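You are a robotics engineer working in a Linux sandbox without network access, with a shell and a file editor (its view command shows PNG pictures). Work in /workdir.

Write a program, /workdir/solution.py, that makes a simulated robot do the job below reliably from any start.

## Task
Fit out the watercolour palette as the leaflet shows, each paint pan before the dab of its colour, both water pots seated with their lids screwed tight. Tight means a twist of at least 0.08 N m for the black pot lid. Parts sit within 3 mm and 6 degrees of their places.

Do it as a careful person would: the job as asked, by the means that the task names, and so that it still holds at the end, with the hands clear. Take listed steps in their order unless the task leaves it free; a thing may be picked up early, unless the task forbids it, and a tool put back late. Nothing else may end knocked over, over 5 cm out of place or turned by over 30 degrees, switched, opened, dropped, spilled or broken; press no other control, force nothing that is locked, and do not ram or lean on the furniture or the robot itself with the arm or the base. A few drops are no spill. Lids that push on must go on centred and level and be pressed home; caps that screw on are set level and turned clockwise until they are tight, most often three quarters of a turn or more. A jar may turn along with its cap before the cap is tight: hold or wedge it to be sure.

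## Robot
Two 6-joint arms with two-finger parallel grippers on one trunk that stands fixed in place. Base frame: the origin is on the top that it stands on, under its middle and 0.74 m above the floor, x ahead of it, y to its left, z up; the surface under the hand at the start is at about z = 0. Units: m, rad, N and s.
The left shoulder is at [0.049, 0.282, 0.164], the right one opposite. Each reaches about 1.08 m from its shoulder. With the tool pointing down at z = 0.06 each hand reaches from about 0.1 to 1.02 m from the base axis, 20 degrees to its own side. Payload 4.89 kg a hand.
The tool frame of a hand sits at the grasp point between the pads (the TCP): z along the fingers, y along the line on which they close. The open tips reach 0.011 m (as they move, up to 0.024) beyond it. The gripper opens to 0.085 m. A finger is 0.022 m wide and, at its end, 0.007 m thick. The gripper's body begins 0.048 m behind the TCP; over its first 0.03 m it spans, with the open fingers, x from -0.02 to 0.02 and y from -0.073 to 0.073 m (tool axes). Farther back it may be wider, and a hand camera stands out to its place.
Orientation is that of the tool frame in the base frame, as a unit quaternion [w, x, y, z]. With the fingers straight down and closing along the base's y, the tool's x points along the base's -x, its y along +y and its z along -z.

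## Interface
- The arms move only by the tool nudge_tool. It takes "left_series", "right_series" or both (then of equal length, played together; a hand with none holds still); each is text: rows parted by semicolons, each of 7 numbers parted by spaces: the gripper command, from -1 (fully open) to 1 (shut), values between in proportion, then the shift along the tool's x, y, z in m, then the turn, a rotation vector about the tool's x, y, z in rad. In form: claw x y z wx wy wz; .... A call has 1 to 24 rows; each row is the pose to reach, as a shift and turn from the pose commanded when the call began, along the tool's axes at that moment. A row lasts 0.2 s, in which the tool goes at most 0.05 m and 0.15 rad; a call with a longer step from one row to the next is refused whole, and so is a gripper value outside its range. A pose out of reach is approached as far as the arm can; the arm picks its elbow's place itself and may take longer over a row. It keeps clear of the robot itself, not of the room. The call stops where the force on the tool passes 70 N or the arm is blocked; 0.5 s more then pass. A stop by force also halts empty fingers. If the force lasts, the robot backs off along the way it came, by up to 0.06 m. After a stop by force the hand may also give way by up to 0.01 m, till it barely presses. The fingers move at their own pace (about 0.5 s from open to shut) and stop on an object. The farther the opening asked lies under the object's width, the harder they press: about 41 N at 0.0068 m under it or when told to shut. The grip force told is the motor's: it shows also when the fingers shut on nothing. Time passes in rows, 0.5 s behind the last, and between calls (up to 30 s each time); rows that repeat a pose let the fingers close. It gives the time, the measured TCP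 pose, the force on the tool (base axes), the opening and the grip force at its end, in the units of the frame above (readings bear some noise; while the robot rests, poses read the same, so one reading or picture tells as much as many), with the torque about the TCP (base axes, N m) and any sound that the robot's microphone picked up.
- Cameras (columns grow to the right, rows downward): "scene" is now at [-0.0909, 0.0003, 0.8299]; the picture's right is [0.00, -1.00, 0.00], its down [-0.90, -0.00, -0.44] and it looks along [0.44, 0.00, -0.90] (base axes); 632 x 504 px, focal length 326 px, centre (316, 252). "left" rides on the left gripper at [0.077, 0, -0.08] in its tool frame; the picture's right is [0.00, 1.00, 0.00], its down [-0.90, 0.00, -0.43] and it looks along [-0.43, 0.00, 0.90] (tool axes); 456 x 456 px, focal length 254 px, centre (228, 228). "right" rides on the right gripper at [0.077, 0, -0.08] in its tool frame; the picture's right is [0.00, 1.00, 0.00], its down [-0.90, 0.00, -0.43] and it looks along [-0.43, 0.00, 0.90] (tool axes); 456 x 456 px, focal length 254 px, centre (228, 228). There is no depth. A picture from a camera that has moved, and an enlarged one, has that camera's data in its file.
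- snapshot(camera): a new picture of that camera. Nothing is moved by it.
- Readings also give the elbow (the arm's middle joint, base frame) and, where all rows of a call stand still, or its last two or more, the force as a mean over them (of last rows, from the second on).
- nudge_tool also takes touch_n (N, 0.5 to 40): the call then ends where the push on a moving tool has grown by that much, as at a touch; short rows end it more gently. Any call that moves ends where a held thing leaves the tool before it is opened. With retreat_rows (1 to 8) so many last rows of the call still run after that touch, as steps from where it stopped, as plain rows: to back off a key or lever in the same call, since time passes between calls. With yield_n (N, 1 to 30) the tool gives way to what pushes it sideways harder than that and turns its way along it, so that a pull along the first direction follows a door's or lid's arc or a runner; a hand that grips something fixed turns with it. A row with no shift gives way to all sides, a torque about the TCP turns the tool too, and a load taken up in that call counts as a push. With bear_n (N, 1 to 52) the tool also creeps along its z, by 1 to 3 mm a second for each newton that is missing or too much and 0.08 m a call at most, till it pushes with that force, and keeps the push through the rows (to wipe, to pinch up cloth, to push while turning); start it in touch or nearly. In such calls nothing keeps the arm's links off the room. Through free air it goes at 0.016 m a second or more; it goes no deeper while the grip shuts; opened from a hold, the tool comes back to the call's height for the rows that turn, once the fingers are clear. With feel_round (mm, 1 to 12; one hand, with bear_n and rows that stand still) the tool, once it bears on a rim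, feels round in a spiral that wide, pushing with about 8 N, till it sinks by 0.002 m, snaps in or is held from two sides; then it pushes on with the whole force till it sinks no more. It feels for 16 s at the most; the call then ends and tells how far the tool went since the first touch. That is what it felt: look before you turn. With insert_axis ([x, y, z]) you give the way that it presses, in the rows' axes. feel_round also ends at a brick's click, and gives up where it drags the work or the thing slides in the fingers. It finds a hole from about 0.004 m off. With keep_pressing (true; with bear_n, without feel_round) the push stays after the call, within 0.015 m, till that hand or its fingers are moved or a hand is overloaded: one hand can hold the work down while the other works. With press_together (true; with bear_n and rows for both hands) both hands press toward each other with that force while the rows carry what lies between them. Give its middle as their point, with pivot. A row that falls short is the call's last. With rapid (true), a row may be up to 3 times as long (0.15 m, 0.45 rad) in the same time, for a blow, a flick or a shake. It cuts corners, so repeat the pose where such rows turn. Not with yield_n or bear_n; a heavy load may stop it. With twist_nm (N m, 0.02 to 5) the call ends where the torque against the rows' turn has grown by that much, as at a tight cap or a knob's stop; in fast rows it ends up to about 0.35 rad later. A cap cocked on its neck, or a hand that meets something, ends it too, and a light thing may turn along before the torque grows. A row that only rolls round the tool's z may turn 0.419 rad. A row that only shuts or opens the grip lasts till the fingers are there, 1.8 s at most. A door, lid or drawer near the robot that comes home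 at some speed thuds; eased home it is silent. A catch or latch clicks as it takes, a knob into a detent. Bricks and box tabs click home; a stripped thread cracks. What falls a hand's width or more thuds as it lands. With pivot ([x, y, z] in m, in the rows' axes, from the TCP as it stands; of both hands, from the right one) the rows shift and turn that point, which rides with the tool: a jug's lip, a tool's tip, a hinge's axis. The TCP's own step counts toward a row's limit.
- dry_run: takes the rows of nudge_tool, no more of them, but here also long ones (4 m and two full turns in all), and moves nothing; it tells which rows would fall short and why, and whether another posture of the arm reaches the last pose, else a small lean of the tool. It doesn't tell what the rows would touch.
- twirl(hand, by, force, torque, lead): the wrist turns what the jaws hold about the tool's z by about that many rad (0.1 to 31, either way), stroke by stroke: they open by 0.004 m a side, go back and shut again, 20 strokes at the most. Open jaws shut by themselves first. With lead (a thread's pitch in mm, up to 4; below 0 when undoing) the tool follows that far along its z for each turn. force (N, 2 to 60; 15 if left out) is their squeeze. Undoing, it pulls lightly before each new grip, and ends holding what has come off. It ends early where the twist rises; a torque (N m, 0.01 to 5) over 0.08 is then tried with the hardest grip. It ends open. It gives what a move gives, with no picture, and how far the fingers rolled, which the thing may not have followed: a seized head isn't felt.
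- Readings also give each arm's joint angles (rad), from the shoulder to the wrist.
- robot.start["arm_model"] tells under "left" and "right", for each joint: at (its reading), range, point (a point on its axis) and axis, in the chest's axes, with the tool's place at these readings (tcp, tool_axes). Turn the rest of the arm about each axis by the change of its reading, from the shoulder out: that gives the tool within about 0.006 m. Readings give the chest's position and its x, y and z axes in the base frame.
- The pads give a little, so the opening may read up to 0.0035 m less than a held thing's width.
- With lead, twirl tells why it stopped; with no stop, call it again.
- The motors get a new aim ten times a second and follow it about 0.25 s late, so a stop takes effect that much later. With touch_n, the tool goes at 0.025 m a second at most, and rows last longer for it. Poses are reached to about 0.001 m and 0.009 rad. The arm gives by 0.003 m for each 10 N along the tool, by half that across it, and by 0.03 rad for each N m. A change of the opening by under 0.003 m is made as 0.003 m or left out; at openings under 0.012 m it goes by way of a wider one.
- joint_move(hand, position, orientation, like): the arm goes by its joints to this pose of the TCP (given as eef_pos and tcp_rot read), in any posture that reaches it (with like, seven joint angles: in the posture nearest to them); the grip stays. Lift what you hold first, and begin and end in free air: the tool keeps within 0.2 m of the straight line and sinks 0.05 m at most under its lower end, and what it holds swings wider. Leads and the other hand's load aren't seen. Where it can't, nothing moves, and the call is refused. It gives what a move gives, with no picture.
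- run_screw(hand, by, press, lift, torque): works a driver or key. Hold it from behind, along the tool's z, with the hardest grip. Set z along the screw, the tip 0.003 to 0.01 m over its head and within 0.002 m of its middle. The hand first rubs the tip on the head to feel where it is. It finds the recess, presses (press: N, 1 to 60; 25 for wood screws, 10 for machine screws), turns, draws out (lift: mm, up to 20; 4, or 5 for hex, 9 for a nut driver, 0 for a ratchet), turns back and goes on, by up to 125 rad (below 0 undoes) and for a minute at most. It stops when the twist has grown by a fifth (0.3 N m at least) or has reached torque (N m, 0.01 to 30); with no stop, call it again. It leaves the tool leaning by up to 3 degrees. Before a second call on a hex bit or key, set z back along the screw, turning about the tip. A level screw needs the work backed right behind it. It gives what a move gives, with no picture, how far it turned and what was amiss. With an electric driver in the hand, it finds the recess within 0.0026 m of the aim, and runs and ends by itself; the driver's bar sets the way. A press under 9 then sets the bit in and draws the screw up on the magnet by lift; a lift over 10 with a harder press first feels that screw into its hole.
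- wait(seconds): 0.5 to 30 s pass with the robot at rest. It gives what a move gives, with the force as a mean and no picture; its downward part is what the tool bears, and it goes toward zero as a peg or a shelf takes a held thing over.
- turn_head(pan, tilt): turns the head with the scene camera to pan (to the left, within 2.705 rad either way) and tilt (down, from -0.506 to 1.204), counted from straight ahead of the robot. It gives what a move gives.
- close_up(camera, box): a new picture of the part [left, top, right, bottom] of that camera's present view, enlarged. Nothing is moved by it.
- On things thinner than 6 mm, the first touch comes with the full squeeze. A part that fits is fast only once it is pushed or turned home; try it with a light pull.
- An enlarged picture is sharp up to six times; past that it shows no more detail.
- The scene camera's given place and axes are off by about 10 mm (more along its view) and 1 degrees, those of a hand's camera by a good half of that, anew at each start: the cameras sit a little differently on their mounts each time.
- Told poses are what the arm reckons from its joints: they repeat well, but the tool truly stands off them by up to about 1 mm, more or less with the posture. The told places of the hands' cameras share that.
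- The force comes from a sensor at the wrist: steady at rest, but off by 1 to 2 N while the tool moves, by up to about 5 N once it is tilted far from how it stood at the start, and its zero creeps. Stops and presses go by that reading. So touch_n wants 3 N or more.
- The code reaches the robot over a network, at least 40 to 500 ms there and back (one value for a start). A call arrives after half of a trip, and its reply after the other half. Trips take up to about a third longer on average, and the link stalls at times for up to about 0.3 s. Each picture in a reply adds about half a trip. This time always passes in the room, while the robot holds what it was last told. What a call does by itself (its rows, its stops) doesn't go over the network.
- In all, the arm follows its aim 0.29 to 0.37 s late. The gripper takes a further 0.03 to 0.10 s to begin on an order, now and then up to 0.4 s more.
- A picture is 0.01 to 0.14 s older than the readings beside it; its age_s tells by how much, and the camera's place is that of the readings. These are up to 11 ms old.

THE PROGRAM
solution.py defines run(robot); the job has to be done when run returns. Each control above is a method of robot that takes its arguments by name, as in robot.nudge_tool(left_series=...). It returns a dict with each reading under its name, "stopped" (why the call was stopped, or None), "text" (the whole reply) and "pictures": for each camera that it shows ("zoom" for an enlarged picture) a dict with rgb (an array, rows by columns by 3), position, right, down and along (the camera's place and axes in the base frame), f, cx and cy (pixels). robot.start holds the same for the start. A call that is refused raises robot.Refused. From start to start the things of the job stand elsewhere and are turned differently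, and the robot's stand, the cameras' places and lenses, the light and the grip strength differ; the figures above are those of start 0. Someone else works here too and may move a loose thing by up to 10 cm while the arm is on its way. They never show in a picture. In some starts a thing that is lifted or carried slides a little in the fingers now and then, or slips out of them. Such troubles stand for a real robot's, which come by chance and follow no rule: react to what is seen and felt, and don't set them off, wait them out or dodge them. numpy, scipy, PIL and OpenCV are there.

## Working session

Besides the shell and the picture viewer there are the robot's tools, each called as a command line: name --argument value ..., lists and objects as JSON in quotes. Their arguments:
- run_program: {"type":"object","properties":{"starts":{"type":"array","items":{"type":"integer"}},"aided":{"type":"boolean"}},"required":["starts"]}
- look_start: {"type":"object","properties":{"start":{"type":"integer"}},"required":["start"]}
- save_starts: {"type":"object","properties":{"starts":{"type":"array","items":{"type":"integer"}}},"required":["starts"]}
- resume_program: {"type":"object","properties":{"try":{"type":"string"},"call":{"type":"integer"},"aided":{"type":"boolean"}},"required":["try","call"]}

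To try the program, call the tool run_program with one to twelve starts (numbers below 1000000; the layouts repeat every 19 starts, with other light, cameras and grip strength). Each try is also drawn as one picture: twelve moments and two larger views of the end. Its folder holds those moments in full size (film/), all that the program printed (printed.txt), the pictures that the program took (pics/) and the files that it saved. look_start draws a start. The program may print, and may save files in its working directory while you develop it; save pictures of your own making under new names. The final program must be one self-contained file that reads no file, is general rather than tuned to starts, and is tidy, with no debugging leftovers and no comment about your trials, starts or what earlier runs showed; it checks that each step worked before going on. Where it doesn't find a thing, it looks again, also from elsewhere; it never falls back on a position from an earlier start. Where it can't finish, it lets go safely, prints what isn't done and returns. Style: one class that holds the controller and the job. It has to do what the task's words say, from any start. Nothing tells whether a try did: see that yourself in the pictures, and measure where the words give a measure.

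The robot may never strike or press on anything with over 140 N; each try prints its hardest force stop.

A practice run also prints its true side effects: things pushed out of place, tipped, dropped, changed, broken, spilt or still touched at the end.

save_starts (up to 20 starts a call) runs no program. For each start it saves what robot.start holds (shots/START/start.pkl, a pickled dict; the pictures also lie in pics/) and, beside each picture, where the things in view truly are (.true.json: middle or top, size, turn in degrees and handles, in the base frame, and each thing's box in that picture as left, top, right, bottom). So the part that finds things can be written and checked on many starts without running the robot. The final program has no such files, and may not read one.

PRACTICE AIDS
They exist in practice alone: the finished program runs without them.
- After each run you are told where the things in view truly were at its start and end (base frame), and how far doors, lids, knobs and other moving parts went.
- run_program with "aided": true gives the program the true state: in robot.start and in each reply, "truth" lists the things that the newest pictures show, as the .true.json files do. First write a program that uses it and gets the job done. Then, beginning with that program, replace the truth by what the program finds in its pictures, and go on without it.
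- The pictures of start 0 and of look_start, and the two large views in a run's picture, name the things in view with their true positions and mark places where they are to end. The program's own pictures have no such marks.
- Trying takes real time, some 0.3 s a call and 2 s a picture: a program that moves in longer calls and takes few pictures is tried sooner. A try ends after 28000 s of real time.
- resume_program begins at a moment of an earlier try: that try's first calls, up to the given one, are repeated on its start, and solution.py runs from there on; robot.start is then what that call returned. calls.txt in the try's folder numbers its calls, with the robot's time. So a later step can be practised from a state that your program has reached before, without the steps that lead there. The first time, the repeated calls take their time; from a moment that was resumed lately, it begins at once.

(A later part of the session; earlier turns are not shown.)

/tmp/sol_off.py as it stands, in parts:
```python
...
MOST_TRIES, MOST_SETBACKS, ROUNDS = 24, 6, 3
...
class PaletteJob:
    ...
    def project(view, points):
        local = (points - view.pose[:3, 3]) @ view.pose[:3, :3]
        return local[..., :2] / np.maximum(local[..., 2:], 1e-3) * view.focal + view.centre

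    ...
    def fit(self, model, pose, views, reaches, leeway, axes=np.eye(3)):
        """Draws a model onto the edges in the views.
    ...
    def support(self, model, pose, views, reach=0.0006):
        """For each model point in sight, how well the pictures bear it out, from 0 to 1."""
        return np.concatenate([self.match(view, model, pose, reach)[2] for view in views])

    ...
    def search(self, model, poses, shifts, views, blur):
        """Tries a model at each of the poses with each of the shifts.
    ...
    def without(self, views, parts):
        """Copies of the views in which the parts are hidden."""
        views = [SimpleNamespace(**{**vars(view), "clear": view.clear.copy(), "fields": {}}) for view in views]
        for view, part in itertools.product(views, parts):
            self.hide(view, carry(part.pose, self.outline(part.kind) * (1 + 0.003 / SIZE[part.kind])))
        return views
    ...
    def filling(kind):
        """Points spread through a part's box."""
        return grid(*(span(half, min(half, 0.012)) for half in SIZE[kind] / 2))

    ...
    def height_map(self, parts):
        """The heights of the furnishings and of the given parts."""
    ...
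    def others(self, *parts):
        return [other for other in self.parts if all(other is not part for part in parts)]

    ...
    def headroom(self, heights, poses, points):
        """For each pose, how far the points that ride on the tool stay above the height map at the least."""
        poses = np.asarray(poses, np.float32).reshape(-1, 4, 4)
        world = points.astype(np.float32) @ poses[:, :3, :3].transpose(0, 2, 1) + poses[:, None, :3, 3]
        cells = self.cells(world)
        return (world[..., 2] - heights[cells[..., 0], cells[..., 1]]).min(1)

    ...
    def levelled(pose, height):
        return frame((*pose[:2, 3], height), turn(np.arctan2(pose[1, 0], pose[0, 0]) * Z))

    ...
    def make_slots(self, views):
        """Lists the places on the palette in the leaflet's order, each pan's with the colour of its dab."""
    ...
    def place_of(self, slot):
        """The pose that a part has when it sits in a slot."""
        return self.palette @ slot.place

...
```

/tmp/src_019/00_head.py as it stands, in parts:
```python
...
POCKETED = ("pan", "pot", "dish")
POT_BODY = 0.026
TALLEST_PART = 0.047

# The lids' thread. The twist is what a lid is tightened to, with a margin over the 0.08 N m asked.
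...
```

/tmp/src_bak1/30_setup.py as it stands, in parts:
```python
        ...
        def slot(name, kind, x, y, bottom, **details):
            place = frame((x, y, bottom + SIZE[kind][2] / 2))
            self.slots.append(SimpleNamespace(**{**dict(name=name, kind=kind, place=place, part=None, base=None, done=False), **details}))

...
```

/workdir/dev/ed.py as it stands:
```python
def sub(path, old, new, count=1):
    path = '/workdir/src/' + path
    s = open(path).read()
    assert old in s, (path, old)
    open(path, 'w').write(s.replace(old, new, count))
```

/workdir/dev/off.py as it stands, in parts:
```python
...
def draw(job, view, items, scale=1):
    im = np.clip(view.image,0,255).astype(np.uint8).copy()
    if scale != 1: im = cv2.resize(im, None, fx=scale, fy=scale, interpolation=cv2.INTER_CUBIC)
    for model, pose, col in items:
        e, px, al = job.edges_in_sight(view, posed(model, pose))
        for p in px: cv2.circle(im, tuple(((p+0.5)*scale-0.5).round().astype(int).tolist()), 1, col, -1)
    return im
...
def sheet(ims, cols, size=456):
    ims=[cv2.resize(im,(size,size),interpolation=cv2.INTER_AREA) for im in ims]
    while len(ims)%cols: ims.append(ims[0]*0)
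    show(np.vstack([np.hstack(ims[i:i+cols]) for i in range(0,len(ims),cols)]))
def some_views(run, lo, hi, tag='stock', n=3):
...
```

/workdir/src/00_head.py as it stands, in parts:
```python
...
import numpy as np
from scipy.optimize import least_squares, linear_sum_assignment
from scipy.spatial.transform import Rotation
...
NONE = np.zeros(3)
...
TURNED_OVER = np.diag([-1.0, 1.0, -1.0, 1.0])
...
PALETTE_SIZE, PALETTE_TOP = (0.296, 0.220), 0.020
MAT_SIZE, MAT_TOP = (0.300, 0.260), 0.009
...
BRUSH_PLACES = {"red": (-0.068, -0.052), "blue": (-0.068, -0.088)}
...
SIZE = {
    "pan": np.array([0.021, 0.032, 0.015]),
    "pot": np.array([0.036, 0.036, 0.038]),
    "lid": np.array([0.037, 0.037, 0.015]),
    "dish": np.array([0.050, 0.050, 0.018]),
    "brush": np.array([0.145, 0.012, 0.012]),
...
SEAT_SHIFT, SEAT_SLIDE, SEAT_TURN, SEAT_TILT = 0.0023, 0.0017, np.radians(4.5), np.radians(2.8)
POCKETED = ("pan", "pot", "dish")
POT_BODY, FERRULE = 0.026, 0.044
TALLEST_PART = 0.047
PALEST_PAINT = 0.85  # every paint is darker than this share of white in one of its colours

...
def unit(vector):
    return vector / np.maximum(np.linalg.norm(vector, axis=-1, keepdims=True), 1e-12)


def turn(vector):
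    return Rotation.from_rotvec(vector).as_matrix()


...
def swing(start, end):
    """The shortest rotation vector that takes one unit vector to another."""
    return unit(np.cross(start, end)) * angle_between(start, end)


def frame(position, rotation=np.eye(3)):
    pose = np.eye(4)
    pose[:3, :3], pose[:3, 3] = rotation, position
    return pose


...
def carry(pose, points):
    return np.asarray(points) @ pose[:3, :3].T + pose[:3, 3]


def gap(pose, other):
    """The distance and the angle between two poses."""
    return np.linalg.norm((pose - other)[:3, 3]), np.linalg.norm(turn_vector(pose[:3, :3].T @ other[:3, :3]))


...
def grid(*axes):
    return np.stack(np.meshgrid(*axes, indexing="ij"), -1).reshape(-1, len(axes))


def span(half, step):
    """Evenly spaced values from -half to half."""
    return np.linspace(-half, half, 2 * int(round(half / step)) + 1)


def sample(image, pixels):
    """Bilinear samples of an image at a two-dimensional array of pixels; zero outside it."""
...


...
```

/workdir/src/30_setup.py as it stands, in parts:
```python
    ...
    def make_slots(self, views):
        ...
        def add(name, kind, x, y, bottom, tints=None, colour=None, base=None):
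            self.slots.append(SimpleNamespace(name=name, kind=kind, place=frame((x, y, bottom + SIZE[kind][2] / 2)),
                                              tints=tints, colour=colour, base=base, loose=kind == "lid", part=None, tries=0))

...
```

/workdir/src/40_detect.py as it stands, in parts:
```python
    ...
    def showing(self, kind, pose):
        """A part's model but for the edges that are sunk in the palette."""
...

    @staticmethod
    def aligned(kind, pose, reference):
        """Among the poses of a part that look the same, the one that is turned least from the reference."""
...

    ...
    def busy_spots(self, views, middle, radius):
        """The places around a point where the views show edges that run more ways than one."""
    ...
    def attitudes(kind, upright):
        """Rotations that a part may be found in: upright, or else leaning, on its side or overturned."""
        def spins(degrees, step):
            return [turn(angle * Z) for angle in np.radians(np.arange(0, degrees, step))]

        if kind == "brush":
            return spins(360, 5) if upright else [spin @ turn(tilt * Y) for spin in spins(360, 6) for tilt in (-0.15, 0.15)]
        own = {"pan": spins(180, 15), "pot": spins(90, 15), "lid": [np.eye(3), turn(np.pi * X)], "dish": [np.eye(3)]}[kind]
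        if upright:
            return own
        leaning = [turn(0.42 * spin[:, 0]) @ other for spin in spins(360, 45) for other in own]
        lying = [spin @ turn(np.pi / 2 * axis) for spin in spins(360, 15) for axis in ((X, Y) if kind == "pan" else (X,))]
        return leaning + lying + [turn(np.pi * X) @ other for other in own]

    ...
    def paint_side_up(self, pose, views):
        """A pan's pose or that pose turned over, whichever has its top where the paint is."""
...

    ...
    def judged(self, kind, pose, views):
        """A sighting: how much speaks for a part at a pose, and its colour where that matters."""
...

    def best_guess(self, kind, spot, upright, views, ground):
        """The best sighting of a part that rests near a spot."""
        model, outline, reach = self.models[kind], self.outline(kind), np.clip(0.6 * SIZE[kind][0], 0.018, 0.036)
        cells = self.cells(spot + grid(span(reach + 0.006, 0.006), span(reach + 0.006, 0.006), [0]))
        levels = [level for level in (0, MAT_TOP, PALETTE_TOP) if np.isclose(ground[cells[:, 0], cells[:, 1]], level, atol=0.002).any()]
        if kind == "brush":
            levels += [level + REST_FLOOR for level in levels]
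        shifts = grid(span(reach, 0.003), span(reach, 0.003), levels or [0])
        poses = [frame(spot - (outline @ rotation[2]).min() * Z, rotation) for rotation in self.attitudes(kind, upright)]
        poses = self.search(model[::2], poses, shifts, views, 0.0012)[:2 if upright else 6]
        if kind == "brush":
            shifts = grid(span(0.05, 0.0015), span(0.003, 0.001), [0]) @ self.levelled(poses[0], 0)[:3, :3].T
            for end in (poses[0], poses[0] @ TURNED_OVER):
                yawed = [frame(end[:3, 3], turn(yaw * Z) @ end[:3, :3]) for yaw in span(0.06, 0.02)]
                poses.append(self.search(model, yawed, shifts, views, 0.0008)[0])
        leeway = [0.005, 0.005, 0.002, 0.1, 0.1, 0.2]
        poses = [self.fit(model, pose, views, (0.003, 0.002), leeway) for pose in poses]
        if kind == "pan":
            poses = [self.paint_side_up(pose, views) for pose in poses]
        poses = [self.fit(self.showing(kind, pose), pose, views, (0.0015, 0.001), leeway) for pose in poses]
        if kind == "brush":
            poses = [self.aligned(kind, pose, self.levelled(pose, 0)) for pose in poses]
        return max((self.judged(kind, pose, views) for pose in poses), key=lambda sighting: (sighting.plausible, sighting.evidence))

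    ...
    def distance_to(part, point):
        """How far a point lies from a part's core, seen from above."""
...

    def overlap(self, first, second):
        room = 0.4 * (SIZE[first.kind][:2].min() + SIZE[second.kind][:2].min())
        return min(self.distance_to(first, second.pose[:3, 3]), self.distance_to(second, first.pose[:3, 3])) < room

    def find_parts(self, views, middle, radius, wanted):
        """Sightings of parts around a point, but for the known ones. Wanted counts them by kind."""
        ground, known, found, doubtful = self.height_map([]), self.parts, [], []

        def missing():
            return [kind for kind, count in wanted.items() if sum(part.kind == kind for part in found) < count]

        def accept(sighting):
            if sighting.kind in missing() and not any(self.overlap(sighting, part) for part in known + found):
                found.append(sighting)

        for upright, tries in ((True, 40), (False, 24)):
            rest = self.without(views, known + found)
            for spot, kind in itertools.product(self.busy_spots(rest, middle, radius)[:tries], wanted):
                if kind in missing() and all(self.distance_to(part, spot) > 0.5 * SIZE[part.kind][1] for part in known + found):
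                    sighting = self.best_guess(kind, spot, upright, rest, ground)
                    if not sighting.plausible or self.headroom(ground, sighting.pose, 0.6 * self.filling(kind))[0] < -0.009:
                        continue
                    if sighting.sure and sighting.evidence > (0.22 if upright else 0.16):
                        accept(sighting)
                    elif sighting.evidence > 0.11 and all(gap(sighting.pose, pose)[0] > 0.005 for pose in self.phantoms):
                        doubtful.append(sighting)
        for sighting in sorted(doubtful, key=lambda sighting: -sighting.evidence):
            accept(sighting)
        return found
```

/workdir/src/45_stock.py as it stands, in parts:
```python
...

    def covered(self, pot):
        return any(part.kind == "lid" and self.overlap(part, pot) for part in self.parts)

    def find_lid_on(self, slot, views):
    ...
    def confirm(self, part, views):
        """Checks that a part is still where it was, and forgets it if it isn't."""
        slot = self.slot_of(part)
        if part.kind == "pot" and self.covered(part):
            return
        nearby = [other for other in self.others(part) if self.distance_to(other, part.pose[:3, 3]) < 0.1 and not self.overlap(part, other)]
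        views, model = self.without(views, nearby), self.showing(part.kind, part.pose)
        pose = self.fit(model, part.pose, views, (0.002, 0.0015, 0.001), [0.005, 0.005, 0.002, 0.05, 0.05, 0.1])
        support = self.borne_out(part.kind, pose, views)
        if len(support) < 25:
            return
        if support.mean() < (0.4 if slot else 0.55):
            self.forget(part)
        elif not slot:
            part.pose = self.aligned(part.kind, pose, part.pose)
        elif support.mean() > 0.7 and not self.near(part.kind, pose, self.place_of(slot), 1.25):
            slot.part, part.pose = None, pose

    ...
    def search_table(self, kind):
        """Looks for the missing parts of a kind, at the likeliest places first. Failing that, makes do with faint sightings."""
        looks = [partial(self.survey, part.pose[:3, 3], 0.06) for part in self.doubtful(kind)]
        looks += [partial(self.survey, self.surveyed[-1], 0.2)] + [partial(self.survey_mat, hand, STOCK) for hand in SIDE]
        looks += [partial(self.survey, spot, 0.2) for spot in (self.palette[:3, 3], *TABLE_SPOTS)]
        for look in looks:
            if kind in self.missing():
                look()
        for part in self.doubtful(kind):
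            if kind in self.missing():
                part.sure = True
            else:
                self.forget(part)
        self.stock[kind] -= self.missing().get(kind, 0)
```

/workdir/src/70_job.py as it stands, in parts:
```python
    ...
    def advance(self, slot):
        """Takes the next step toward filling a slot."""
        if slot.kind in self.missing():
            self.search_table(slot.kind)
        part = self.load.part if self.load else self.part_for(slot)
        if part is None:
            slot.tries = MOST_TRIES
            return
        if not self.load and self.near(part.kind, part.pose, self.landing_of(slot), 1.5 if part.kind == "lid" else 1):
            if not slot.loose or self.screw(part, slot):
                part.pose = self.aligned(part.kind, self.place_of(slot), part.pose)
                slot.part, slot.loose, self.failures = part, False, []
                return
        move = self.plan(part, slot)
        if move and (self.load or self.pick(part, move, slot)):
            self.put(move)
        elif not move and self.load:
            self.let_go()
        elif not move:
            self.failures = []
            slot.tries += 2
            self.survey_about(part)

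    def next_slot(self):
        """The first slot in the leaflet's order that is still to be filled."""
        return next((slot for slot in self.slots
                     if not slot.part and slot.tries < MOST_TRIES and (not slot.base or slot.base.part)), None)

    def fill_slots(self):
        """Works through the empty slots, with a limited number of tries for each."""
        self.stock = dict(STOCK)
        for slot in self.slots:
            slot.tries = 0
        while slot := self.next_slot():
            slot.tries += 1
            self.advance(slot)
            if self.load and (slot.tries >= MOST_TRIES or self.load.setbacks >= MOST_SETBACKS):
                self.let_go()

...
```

```bash
cd /workdir; export OMP_NUM_THREADS=1 OPENBLAS_NUM_THREADS=1; cp -r src keep/src_a; cat dev/ed.py; python - <<'E'
exec(open('/workdir/dev/ed.py').read())
sub('00_head.py', "from scipy.optimize", "from scipy import ndimage\nfrom scipy.optimize")
sub('00_head.py', "TALLEST_PART = 0.047\n", "PAN_TOP, TALLEST_PART = 0.030, 0.047\n")
sub('40_detect.py', '''        if kind == "brush":
            return spins(360, 5) if upright else [spin @ turn(tilt * Y) for spin in spins(360, 6) for tilt in (-0.15, 0.15)]
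''', '')
s=open('/workdir/src/40_detect.py').read()
a=s.index('    def best_guess('); b=s.index('    @staticmethod\n    def distance_to')
s=s[:a]+'''    def best_sighting(self, kind, guesses, views):
        """Draws a part onto the views from each of some guesses, and keeps the best."""
        leeway = [0.005, 0.005, 0.002, 0.1, 0.1, 0.2]
        poses = [self.fit(self.models[kind], guess, views, (0.003, 0.002), leeway) for guess in guesses]
        if kind == "pan":
            poses = [self.paint_side_up(pose, views) for pose in poses]
        poses = [self.fit(self.showing(kind, pose), pose, views, (0.0015, 0.001), leeway) for pose in poses]
        if kind == "brush":
            poses = [self.aligned(kind, pose, self.levelled(pose, 0)) for pose in poses]
        return max((self.judged(kind, pose, views) for pose in poses), key=lambda sighting: (sighting.plausible, sighting.evidence))

    def sight_part(self, kind, spot, upright, views, ground):
        """The best sighting of a part that rests near a spot, on one of the levels that a height map has there."""
        outline, reach = self.outline(kind), max(0.6 * SIZE[kind][0], 0.018)
        cells = self.cells(spot + grid(span(reach + 0.006, 0.006), span(reach + 0.006, 0.006), [0]))
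        levels = [level for level in (0, MAT_TOP, PALETTE_TOP, PAN_TOP) if np.isclose(ground[cells[:, 0], cells[:, 1]], level, atol=0.002).any()]
        shifts = grid(span(reach, 0.003), span(reach, 0.003), levels or [0])
        poses = [frame(spot - (outline @ rotation[2]).min() * Z, rotation) for rotation in self.attitudes(kind, upright)]
        return self.best_sighting(kind, self.search(self.models[kind][::2], poses, shifts, views, 0.0012)[:2 if upright else 6], views)

    def handle_clouds(self, colour, views, middle, radius):
        """The largest clusters of points in space that all views show in the colour of a brush's handle."""
        across = span(radius + 0.06, 0.003)
        points = grid(middle[0] + across, middle[1] + across, 0.02 + span(0.045, 0.003)).reshape(len(across), -1, 3)
        seen = painted = 0
        for view in views:
            red, green, blue = cv2.split((view.image + 2) / (view.image + 2).sum(2, keepdims=True))
            paint = (red > 0.45) & (green < 0.27) if colour == "red" else (blue > 0.41) & (red < 0.29)
            glint = int(0.007 * view.focal / np.linalg.norm(middle - view.pose[:3, 3]))
            paint = cv2.morphologyEx(paint.astype(np.float32), cv2.MORPH_CLOSE, np.ones((glint | 1, glint | 1)))
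            pixels = self.project(view, points)
            clear = sample(view.clear, pixels) > 0.99
            seen, painted = seen + clear, painted + (clear & (sample(paint, pixels) > 0.5))
        labels, _ = ndimage.label(((seen > 1) & (painted == seen)).reshape(len(across), len(across), -1), np.ones((3, 3, 3)))
        sizes = np.bincount(labels.ravel())[1:]
        return [points.reshape(-1, 3)[labels.ravel() == index + 1] for index in np.argsort(-sizes)[:4] if sizes[index] > 100]

    def sight_brush(self, cloud, views):
        """The best sighting of a brush that lies along a cloud of points, either way round."""
        model, middle, guesses = self.models["brush"], cloud.mean(0), []
        level = self.levelled(frame(middle, turn(swing(X, np.linalg.eigh(np.cov(cloud[:, :2].T, cloud[:, 2] * 0))[1][:, -1]))), middle[2])
        slope = np.polyfit((cloud - middle) @ level[:3, 0], cloud[:, 2], 1)[0]
        for end in (np.eye(4), TURNED_OVER):
            tilted = [level @ frame(NONE, turn((0, tilt - np.arctan(slope), yaw))) @ end for tilt, yaw in grid(span(0.12, 0.06), span(0.03, 0.03))]
            pose = self.search(model[::2], tilted, grid(span(0.016, 0.016), span(0.003, 0.0015), span(0.012, 0.003)) @ level[:3, :3].T, views, 0.001)[0]
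            pose = self.fit(model, pose, views, (0.003, 0.002), [0.005, 0.005, 0.005, 0.1, 0.1, 0.1])
            guesses += self.search(model, [pose], np.outer(span(0.06, 0.001), pose[:3, 0]), views, 0.0008)
        return self.best_sighting("brush", guesses, views)

'''+s[b:]
a=s.index('    def overlap(')
s=s[:a]+'''    def overlap(self, first, second):
        """Whether two parts lie in the same place, seen from above."""
        room = 0.4 * (SIZE[first.kind][:2].min() + SIZE[second.kind][:2].min())
        return min(self.distance_to(first, second.pose[:3, 3]), self.distance_to(second, first.pose[:3, 3])) < room

    def lies_on(self, upper, lower):
        return self.overlap(upper, lower) and (upper.pose - lower.pose)[2, 3] > 0.006

    def find_parts(self, views, middle, radius, wanted):
        """Sightings of parts around a point, but for the known ones. Wanted counts them by kind."""
        ground, known, found, doubtful = self.height_map([]), self.parts, [], []

        def missing():
            return [kind for kind, count in wanted.items() if sum(part.kind == kind for part in found) < count]

        def accept(sighting):
            clashes = (self.overlap(sighting, part) and not self.lies_on(sighting, part) for part in known + found)
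            if sighting.kind in missing() and not any(clashes):
                found.append(sighting)

        def weigh(sighting, enough):
            if sighting.plausible and self.headroom(ground, sighting.pose, 0.6 * self.filling(sighting.kind))[0] > -0.009:
                if sighting.sure and sighting.evidence > enough:
                    accept(sighting)
                elif sighting.evidence > 0.11 and all(gap(sighting.pose, pose)[0] > 0.005 for pose in self.phantoms):
                    doubtful.append(sighting)

        for colour in BRUSH_PLACES:
            if "brush" in missing() and all(part.colour != colour for part in known):
                rest = self.without(views, known + found)
                for cloud in self.handle_clouds(colour, rest, middle, radius):
                    weigh(self.sight_brush(cloud, rest), 0.16)
        for upright, tries in ((True, 40), (False, 24)):
            rest = self.without(views, known + found)
            for spot, kind in itertools.product(self.busy_spots(rest, middle, radius)[:tries], wanted):
                if kind != "brush" and kind in missing() and all(self.distance_to(part, spot) > 0.5 * SIZE[part.kind][1] for part in known + found):
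                    weigh(self.sight_part(kind, spot, upright, rest, ground), 0.22 if upright else 0.16)
        for sighting in sorted(doubtful, key=lambda sighting: -sighting.evidence):
            accept(sighting)
        return found
'''
open('/workdir/src/40_detect.py','w').write(s)
E
cat > dev/n3.py <<'E'
exec(open('/workdir/dev/off.py').read())
ims=[]
for run,lo in (('168',610),('168',644),('168',668),('168',690),('168',736),('168',826),('163',867),('163',891),('163',1047),('163',1207),('165',955),('164',716),('164',754)):
    job, vs = some_views('runs/031_start'+run, lo, 1e9)
    known=[SimpleNamespace(kind=k,pose=p) for k,p in vs[0].items if k!='brush']
    rest=job.without(vs,known); t=time.time()
    mid=np.mean([v.pose[:3,3]+ (v.pose[:3,:3]@np.r_[(np.array(v.image.shape[1::-1])/2-v.centre)/v.focal,1])*(-v.pose[2,3]/(v.pose[:3,:3]@np.r_[(np.array(v.image.shape[1::-1])/2-v.centre)/v.focal,1])[2]) for v in vs],0)
    S=[]
    for c in BRUSH_PLACES:
        for cloud in job.handle_clouds(c,rest,mid,0.2):
            s=job.sight_brush(cloud,rest); S.append(s)
            print(run,lo,c,len(cloud),cloud.mean(0)*1000,'->',s.pose[:3,3]*1000,f'tilt {np.degrees(s.pose[2,0]):.1f} ag {s.agreement:.2f} ev {s.evidence:.2f} pl {s.plausible} {s.colour}')
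    print('  cpu',round(time.time()-t,1))
    ims.append(draw(job, vs[1], [(job.models['brush'][::2], s.pose, (0,255,0)) for s in S if s.evidence>0.11]))
sheet(ims,4,480)
E
time python dev/n3.py
```

```text
def sub(path, old, new, count=1):
    path = '/workdir/src/' + path
    s = open(path).read()
    assert old in s, (path, old)
    open(path, 'w').write(s.replace(old, new, count))
168 610 red 1040 [ 179.6169 -208.6652   20.5625] -> [ 184.4136 -220.8717   18.4018] tilt 15.4 ag 0.66 ev 0.16 pl True red
168 610 blue 870 [ 247.3977 -230.6697   22.4793] -> [ 245.7041 -242.8649   22.5825] tilt 0.1 ag 0.94 ev 0.37 pl True blue
  cpu 1.2
168 644 red 1183 [ 171.9157 -198.0344   14.705 ] -> [ 182.1578 -206.672    15.5799] tilt 0.2 ag 0.88 ev 0.33 pl True red
168 644 blue 1360 [ 247.7885 -231.6528   20.4037] -> [ 245.9745 -243.1168   22.7473] tilt -0.4 ag 0.94 ev 0.37 pl True blue
  cpu 1.0
168 668 red 898 [ 171.9509 -197.4155   14.3675] -> [ 182.421  -206.8167   15.1987] tilt 0.5 ag 0.96 ev 0.37 pl True red
168 668 blue 804 [ 247.6345 -233.978    22.5746] -> [ 246.4377 -242.3078   23.4886] tilt -0.0 ag 0.92 ev 0.24 pl True blue
  cpu 1.7
168 690 red 1866 [ 170.5423 -197.7161   12.8907] -> [ 181.7668 -206.8352   14.5717] tilt 1.0 ag 0.86 ev 0.31 pl True red
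168 690 blue 790 [ 247.3388 -231.9254   22.6506] -> [ 245.7083 -243.2548   22.211 ] tilt -0.6 ag 0.90 ev 0.34 pl True blue
  cpu 0.9
168 736 red 1143 [ 170.5261 -197.564    14.0814] -> [ 181.9936 -208.4629   10.2206] tilt 8.3 ag 0.69 ev 0.19 pl True red
168 736 blue 1413 [ 247.0197 -230.9414   21.5159] -> [ 245.7951 -243.1819   22.3308] tilt 0.3 ag 0.92 ev 0.36 pl True blue
  cpu 0.8
168 826 red 1139 [ 171.0804 -198.0772   13.655 ] -> [ 181.9699 -207.302    14.7076] tilt 0.4 ag 0.83 ev 0.29 pl True red
168 826 blue 1396 [ 247.536  -230.7563   20.8832] -> [ 245.8607 -243.1827   22.4743] tilt 0.1 ag 0.94 ev 0.38 pl True blue
  cpu 1.0
163 867 red 647 [ 162.4565 -182.252    25.0402] -> [ 164.6206 -195.0092   20.7719] tilt -16.7 ag 0.95 ev 0.28 pl True red
163 867 red 175 [352.0733  40.5888   9.1143] -> [351.4929  60.1473  15.8723] tilt 41.3 ag 0.00 ev -0.13 pl False red
163 867 blue 193 [356.0267 -61.3335  10.3005] -> [355.8257 -60.7637  22.178 ] tilt -45.4 ag 0.43 ev -0.01 pl True blue
  cpu 1.1
163 891 red 1034 [ 162.321  -181.7072   23.325 ] -> [ 164.9166 -194.2842   21.9585] tilt -16.0 ag 0.95 ev 0.36 pl True red
  cpu 0.9
163 1047 red 1142 [ 162.0022 -181.6791   24.0954] -> [ 164.6994 -194.6295   21.7902] tilt -16.4 ag 0.97 ev 0.40 pl True red
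163 1047 blue 990 [ 293.8677 -322.8579   22.6394] -> [ 294.2316 -334.4819   22.7172] tilt 0.2 ag 0.96 ev 0.39 pl True blue
163 1047 blue 101 [355.7321 -59.2523  17.7426] -> [355.4191 -57.7371  20.6068] tilt 26.0 ag 0.38 ev -0.02 pl True blue
  cpu 1.2
163 1207 red 842 [ 376.6375 -240.0861   15.6817] -> [ 363.2046 -236.6108   16.428 ] tilt -0.1 ag 0.94 ev 0.38 pl True red
163 1207 blue 623 [ 293.8175 -317.8007   23.6453] -> [ 293.337  -294.5563   23.1192] tilt 0.4 ag 0.62 ev 0.12 pl True blue
163 1207 blue 121 [354.3218 -59.578   13.9504] -> [355.2398 -42.03    23.3247] tilt 8.4 ag 0.54 ev 0.04 pl False blue
  cpu 1.2
165 955 red 918 [ 241.5936 -315.6199   15.585 ] -> [ 242.0423 -329.7015   15.1241] tilt 0.7 ag 0.97 ev 0.40 pl True red
165 955 blue 878 [ 265.3512 -334.7311   22.508 ] -> [ 266.6625 -351.7631   15.3165] tilt 2.5 ag 0.66 ev 0.16 pl True blue
  cpu 1.1
164 716 red 966 [256.6487 -18.4406  35.0559] -> [256.5323 -29.6198  34.1863] tilt -8.6 ag 0.95 ev 0.38 pl True red
164 716 blue 102 [416.0339 -53.9829  19.3824] -> [412.5206 -37.2174  27.4851] tilt -23.2 ag 0.67 ev 0.09 pl False blue
  cpu 1.1
164 754 red 998 [298.2201 208.4216  17.5741] -> [293.6672 195.6819  18.0636] tilt 6.7 ag 0.96 ev 0.39 pl True red
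164 754 red 188 [414.2572  48.6745  22.3617] -> [403.3992  73.7126  50.0145] tilt -44.5 ag 0.81 ev 0.08 pl True red
  cpu 1.1
real	0m29.563s
user	0m29.039s
sys	0m0.850s
```

View /tmp/v.png

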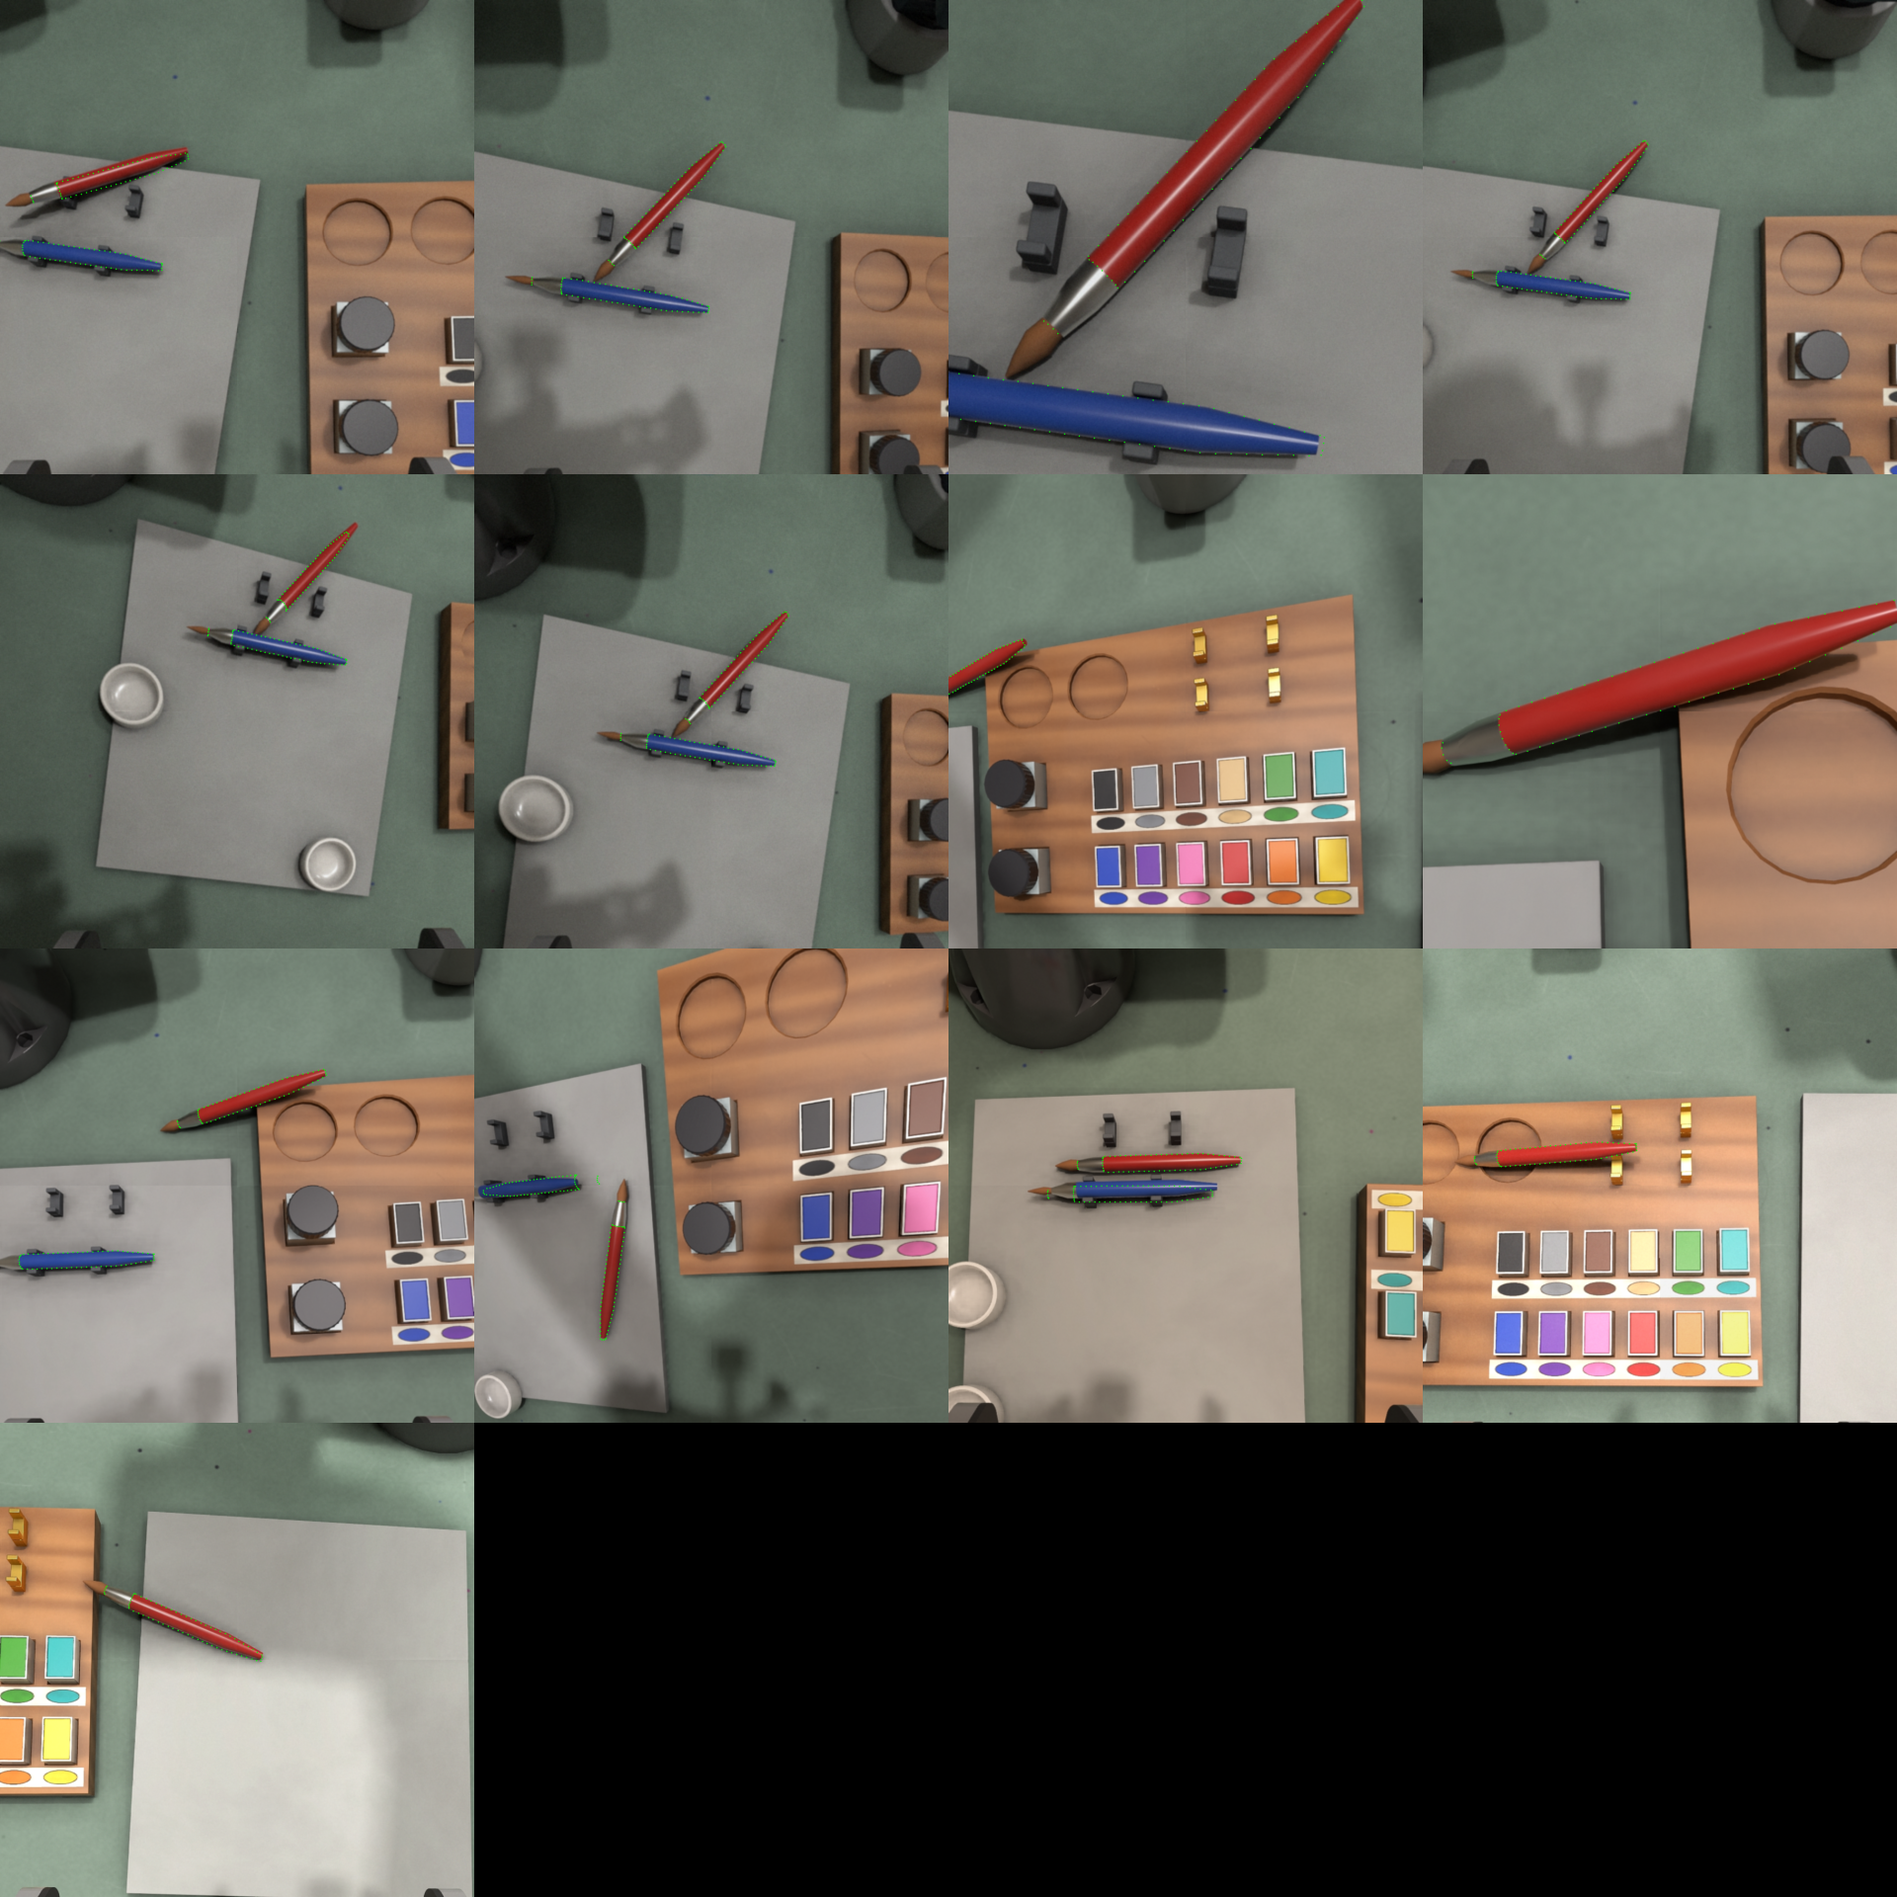

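```bash
cd /workdir; export OMP_NUM_THREADS=1 OPENBLAS_NUM_THREADS=1; python - <<'E'
s=open('/workdir/src/40_detect.py').read()
a=s.index('        labels, _ = ndimage'); b=s.index('    @staticmethod\n    def distance_to')
s=s[:a]+'''        labels, count = ndimage.label(((seen > 1) & (painted == seen)).reshape(len(across), len(across), -1), np.ones((3, 3, 3)))
        clouds = [points.reshape(-1, 3)[labels.ravel() == label + 1] for label in range(count)]
        return [cloud for cloud in clouds if np.linalg.norm(np.ptp(cloud[:, :2], axis=0)) > 0.04]

    def sight_brush(self, cloud, views):
        """The best sighting of a brush that lies along a cloud of points, either way round."""
        model, middle, guesses = self.models["brush"], cloud.mean(0), []
        heading = np.r_[np.linalg.eigh(np.cov(cloud[:, :2].T))[1][:, -1], 0]
        slope = np.polyfit((cloud - middle) @ heading, cloud[:, 2], 1)[0]
        for way, tilt in itertools.product((1, -1), np.arctan(slope) + span(0.07, 0.07)):
            axis = way * (heading * np.cos(tilt) + Z * np.sin(tilt))
            pose = frame(middle + HANDLE_OFFSET * axis, np.c_[axis, unit(np.cross(Z, axis)), np.cross(axis, unit(np.cross(Z, axis)))])
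            pose = self.fit(model, pose, views, (0.002, 0.0015), [0.002, 0.002, 0.002, 0.05, 0.05, 0.05])
            guesses += self.search(model, [pose], np.outer(span(0.05, 0.001), pose[:3, 0]), views, 0.0008)
        return self.best_sighting("brush", guesses, views)

'''+s[b:]
s=s.replace('"""The largest clusters of points','"""The long clusters of points')
open('/workdir/src/40_detect.py','w').write(s)
exec(open('/workdir/dev/ed.py').read())
sub('00_head.py',"POT_BODY, FERRULE = 0.026, 0.044\n","POT_BODY = 0.026\nFERRULE, HANDLE_OFFSET = 0.044, 0.012  # how far a brush's ferrule lies before its middle, and its handle's middle behind it\n")
E
time python dev/n3.py
```

```text
168 610 red 1040 [ 179.6169 -208.6652   20.5625] -> [ 185.0769 -219.8555   23.8162] tilt 12.0 ag 0.95 ev 0.38 pl True red
168 610 blue 870 [ 247.3977 -230.6697   22.4793] -> [ 245.7084 -242.8425   22.5952] tilt 0.1 ag 0.94 ev 0.37 pl True blue
  cpu 1.1
168 644 red 1183 [ 171.9157 -198.0344   14.705 ] -> [ 182.1487 -206.6492   15.6297] tilt 0.2 ag 0.88 ev 0.33 pl True red
168 644 blue 1360 [ 247.7885 -231.6528   20.4037] -> [ 245.9737 -243.0985   22.7873] tilt -0.3 ag 0.94 ev 0.37 pl True blue
  cpu 1.0
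168 668 red 898 [ 171.9509 -197.4155   14.3675] -> [ 182.4203 -206.8124   15.1974] tilt 0.5 ag 0.96 ev 0.37 pl True red
168 668 blue 804 [ 247.6345 -233.978    22.5746] -> [ 246.4398 -242.3014   23.5109] tilt 0.0 ag 0.92 ev 0.24 pl True blue
168 668 blue 33 [ 261.5362 -237.5241  -21.    ] -> [ 261.5879 -202.9487   -7.2736] tilt 14.8 ag 0.52 ev 0.03 pl True blue
  cpu 1.5
168 690 red 1866 [ 170.5423 -197.7161   12.8907] -> [ 181.7061 -206.9344   14.9055] tilt 0.9 ag 0.94 ev 0.38 pl True red
168 690 blue 790 [ 247.3388 -231.9254   22.6506] -> [ 245.7112 -243.2218   22.2317] tilt -0.6 ag 0.90 ev 0.34 pl True blue
  cpu 0.9
168 736 red 1143 [ 170.5261 -197.564    14.0814] -> [ 181.9078 -207.2087   15.3395] tilt 0.9 ag 0.92 ev 0.36 pl True red
168 736 blue 1413 [ 247.0197 -230.9414   21.5159] -> [ 245.7858 -243.1985   22.3371] tilt 0.4 ag 0.92 ev 0.36 pl True blue
  cpu 1.1
168 826 red 1139 [ 171.0804 -198.0772   13.655 ] -> [ 181.9165 -207.2541   15.3097] tilt 0.7 ag 0.95 ev 0.38 pl True red
168 826 blue 1396 [ 247.536  -230.7563   20.8832] -> [ 245.852  -243.1752   22.3706] tilt -0.1 ag 0.94 ev 0.38 pl True blue
  cpu 0.9
163 867 red 647 [ 162.4565 -182.252    25.0402] -> [ 164.6225 -195.0133   20.7729] tilt -16.7 ag 0.95 ev 0.28 pl True red
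  cpu 0.7
163 891 red 1034 [ 162.321  -181.7072   23.325 ] -> [ 164.9198 -194.2937   21.9593] tilt -16.0 ag 0.95 ev 0.36 pl True red
  cpu 0.9
163 1047 red 1142 [ 162.0022 -181.6791   24.0954] -> [ 164.7019 -194.6053   21.8301] tilt -16.3 ag 0.97 ev 0.40 pl True red
163 1047 blue 990 [ 293.8677 -322.8579   22.6394] -> [ 294.2309 -334.4859   22.7328] tilt 0.2 ag 0.96 ev 0.39 pl True blue
  cpu 1.0
163 1207 red 842 [ 376.6375 -240.0861   15.6817] -> [ 363.2059 -236.617    16.4121] tilt -0.1 ag 0.94 ev 0.38 pl True red
163 1207 blue 623 [ 293.8175 -317.8007   23.6453] -> [ 293.3486 -294.6861   22.9895] tilt 0.0 ag 0.62 ev 0.12 pl True blue
  cpu 1.0
165 955 red 918 [ 241.5936 -315.6199   15.585 ] -> [ 242.0427 -329.7127   15.1482] tilt 0.7 ag 0.97 ev 0.40 pl True red
165 955 blue 878 [ 265.3512 -334.7311   22.508 ] -> [ 265.7766 -347.894    22.8964] tilt 0.3 ag 0.97 ev 0.39 pl True blue
  cpu 0.9
164 716 red 966 [256.6487 -18.4406  35.0559] -> [256.5266 -29.6252  34.1953] tilt -8.6 ag 0.95 ev 0.38 pl True red
  cpu 0.8
164 754 red 998 [298.2201 208.4216  17.5741] -> [293.7215 195.8119  19.052 ] tilt 4.9 ag 0.98 ev 0.41 pl True red
  cpu 0.8
real	0m27.507s
user	0m27.235s
sys	0m0.648s
```

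```bash
cd /workdir; export OMP_NUM_THREADS=1 OPENBLAS_NUM_THREADS=1; python - <<'E'
s=open('/workdir/src/40_detect.py').read()
a=s.index('    def find_parts(')
s=s[:a]+'''    def sightings(self, views, middle, radius, missing, found):
        """Tries the kinds that are still missing around a point, the likeliest ways first. Tells with each sighting what evidence is enough.

        The parts that are known or found meanwhile are hidden in the views.
        """
        ground = self.height_map([])
        if "brush" in missing():
            yield from self.brush_sightings(self.without(views, self.parts), middle, radius)
        for upright, tries in ((True, 40), (False, 24)):
            rest = self.without(views, self.parts + found)
            for spot, kind in itertools.product(self.busy_spots(rest, middle, radius)[:tries], COMPACT):
                if kind in missing() and all(self.distance_to(part, spot) > 0.5 * SIZE[part.kind][1] for part in self.parts + found):
                    yield self.sight_part(kind, spot, upright, rest, ground), 0.22 if upright else 0.16
        if missing():
            yield from (entry for entry in self.sightings_on_pans(views, middle, radius, missing) if entry[0].sure)

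    def brush_sightings(self, views, middle, radius):
        for colour in BRUSH_PLACES:
            if all(part.colour != colour for part in self.parts):
                yield from ((self.sight_brush(cloud, views), 0.16) for cloud in self.handle_clouds(colour, views, middle, radius))

    def sightings_on_pans(self, views, middle, radius, missing):
        """Tries for what may have fallen onto the seated pans, at those that the views show least of."""
        pans = [slot.part for slot in self.slots if slot.kind == "pan" and slot.part and self.distance_to(slot.part, middle) < radius]
        views, ground = self.without(views, self.others(*pans)), self.height_map(pans)
        pans.sort(key=lambda pan: (self.support(self.showing("pan", pan.pose), pan.pose, views, 0.0008) - 0.85).sum())
        if pans and "brush" in missing():
            yield from self.brush_sightings(views, middle, radius)
        for upright, pan, along, kind in itertools.product((True, False), pans[:4], (-0.014, 0.014), COMPACT):
            if kind in missing():
                yield self.sight_part(kind, carry(pan.pose, along * Y) * (1, 1, 0), upright, views, ground), 0.22

    def find_parts(self, views, middle, radius, wanted):
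        """Sightings of parts around a point, but for the known ones. Wanted counts them by kind."""
        ground, found, doubtful = self.height_map([]), [], []

        def missing():
            return [kind for kind, count in wanted.items() if sum(part.kind == kind for part in found) < count]

        def accept(sighting):
            clashes = (self.overlap(sighting, part) and not self.lies_on(sighting, part) for part in self.parts + found)
            if sighting.kind in missing() and not any(clashes):
                found.append(sighting)

        for sighting, enough in self.sightings(views, middle, radius, missing, found):
            if not sighting.plausible or self.headroom(ground, sighting.pose, 0.6 * self.filling(sighting.kind))[0] < -0.009:
                continue
            if sighting.sure and sighting.evidence > enough:
                accept(sighting)
            elif sighting.evidence > 0.11 and all(gap(sighting.pose, pose)[0] > 0.005 for pose in self.phantoms):
                doubtful.append(sighting)
        for sighting in sorted(doubtful, key=lambda sighting: -sighting.evidence):
            accept(sighting)
        return found
'''
s=s.replace('''    def lies_on(self, upper, lower):
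        return self.overlap(upper, lower) and (upper.pose - lower.pose)[2, 3] > 0.006
''','''    def lies_on(self, upper, lower):
        """Whether a part has been clearly seen on top of another."""
        return upper.sure and self.overlap(upper, lower) and (upper.pose - lower.pose)[2, 3] > 0.006
''')
open('/workdir/src/40_detect.py','w').write(s)
exec(open('/workdir/dev/ed.py').read())
sub('00_head.py','POCKETED = ("pan", "pot", "dish")\n','POCKETED, COMPACT = ("pan", "pot", "dish"), ("pan", "pot", "lid", "dish")\n')
E
cat > dev/n4.py <<'E'
exec(open('/workdir/dev/off.py').read())
def state(job, items):
    job.make_slots([]); job.parts=[]
    for k,p in items:
        part=SimpleNamespace(kind=k,pose=p,sure=True,colour=None,tints=[],evidence=0.3); job.parts.append(part)
        for s in job.slots:
            if s.kind==k and not s.part and np.linalg.norm((job.place_of(s)-p)[:3,3])<0.012: s.part=part; break
def middle_of(vs):
    out=[]
    for v in vs:
        r=v.pose[:3,:3]@np.r_[(np.array(v.image.shape[1::-1])/2-v.centre)/v.focal,1]; out.append(v.pose[:3,3]+r*((0.009-v.pose[2,3])/r[2]))
    return np.mean(out,0)
if __name__=='__main__':
  for lo in (601,628,695,762,850):
    job, vs = some_views('runs/031_start165', lo, 1e9); state(job, vs[0].items)
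    for kind in ('lid','pan','dish','pot'):
        t=time.time(); f=job.find_parts(vs, middle_of(vs), 0.2, {kind:1})
        print(lo,kind,[(p.kind,(p.pose[:3,3]*1000).round(1),round(p.pose[2,2],2),round(p.agreement,2),round(p.evidence,2)) for p in f],round(time.time()-t,1))
E
time python dev/n4.py
```

```text
601 lid [] 7.4
601 pan [] 14.1
601 dish [] 10.4
601 pot [] 13.4
628 lid [('lid', array([295. , -43.2,  33.5]), np.float64(0.95), np.float32(0.9), np.float32(0.27))] 7.3
628 pan [] 15.9
628 dish [] 11.2
628 pot [] 14.6
695 lid [('lid', array([293.9, -44.9,  32.5]), np.float64(0.96), np.float32(0.87), np.float32(0.26))] 7.7
695 pan [] 18.5
695 dish [] 12.8
695 pot [] 16.3
762 lid [('lid', array([293.8, -45.7,  33.3]), np.float64(0.95), np.float32(0.93), np.float32(0.2))] 10.2
762 pan [] 17.9
762 dish [] 11.4
762 pot [] 14.4
850 lid [] 9.2
850 pan [] 18.5
850 dish [] 12.1
850 pot [] 15.5
real	4m24.266s
user	4m20.790s
sys	0m1.013s
```

```bash
cd /workdir; export OMP_NUM_THREADS=1 OPENBLAS_NUM_THREADS=1; python - <<'E'
exec(open('/workdir/dev/ed.py').read())
sub('45_stock.py','''    def covered(self, pot):
        return any(part.kind == "lid" and self.overlap(part, pot) for part in self.parts)
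''','''    def covered(self, part):
        return any(self.lies_on(other, part) for other in self.parts)
''')
sub('45_stock.py','if part.kind == "pot" and self.covered(part):','if self.covered(part):')
sub('45_stock.py','partial(self.survey, part.pose[:3, 3], 0.06)','partial(self.survey, part.pose[:3, 3], 0.045 + SIZE[kind][0] / 2)')
sub('30_setup.py','loose=kind == "lid", part=None, tries=0))','loose=kind == "lid", part=None))')
sub('70_job.py','''            self.failures = []
            slot.tries += 2
''','''            self.failures = []
            slot.tries, slot.blocked = slot.tries + 2, slot.blocked + 1
''')
sub('70_job.py','''        """The first slot in the leaflet's order that is still to be filled."""
        return next((slot for slot in self.slots
                     if not slot.part and slot.tries < MOST_TRIES and (not slot.base or slot.base.part)), None)
''','''        """The first slot in the leaflet's order that is still to be filled. One whose part is hemmed in waits for the others of its kind."""
        empty = [slot for slot in self.slots if not slot.part and slot.tries < MOST_TRIES and (not slot.base or slot.base.part)]
        return min((slot for slot in empty if slot.kind == empty[0].kind), key=lambda slot: slot.blocked // 2, default=None)
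''')
sub('70_job.py','            slot.tries = 0\n','            slot.tries = slot.blocked = 0\n')
sub('30_setup.py','loose=kind == "lid", part=None))','loose=kind == "lid", part=None, tries=0, blocked=0))')
E
cat > dev/n5.py <<'E'
exec(open('/workdir/dev/off.py').read())
E=[]
for run in sorted(glob.glob('/tmp/br/*')):
    job, vs = some_views(run,0,1e9); job.cradles=[]; job.make_slots([])
    t=time.time(); f=job.find_parts(vs, job.mats['right'][:3,3], 0.22, {'brush':2})
    ref=[p for k,p in vs[0].items if k=='brush']
    out=[]
    for p in f:
        r=min(ref,key=lambda r:gap(r,p.pose)[0]); d,a=gap(r,p.pose); E.append((d*1000,np.degrees(a),p.agreement,p.evidence)); out.append(f'{p.colour} {d*1000:.1f}mm {np.degrees(a):.1f}deg ag {p.agreement:.2f} ev {p.evidence:.2f}')
    if len(f)!=2 or max(e[0] for e in E[-2:])>0.7 or max(e[1] for e in E[-2:])>0.7 or min(e[2] for e in E[-2:])<0.85: print(run,out,round(time.time()-t,1),flush=True)
print(len(E)); print(np.percentile(E,[0,5,50,95,100],axis=0))
E
time python dev/n5.py
```

```text
/tmp/br/027_start137 ['red 15.2mm 1.0deg ag 0.75 ev 0.23', 'blue 11.7mm 1.5deg ag 0.72 ev 0.21'] 1.7
/tmp/br/028_start141 ['red 1.9mm 2.9deg ag 0.94 ev 0.37', 'blue 0.0mm 0.0deg ag 0.93 ev 0.37'] 1.5
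/tmp/br/028_start145 ['red 0.0mm 0.0deg ag 0.97 ev 0.40', 'blue 0.4mm 1.8deg ag 0.95 ev 0.39'] 1.9
/tmp/br/031_start164 ['red 0.0mm 0.0deg ag 0.97 ev 0.39', 'blue 0.1mm 1.0deg ag 0.95 ev 0.38'] 1.7
124
[[ 0.0022  0.0005  0.7238  0.2106]
 [ 0.0029  0.0021  0.9176  0.3595]
 [ 0.014   0.0177  0.9445  0.3799]
 [ 0.1992  0.3967  0.9674  0.3955]
 [15.1576  2.9482  0.9881  0.4139]]
real	2m39.030s
user	2m32.061s
sys	0m7.743s
```

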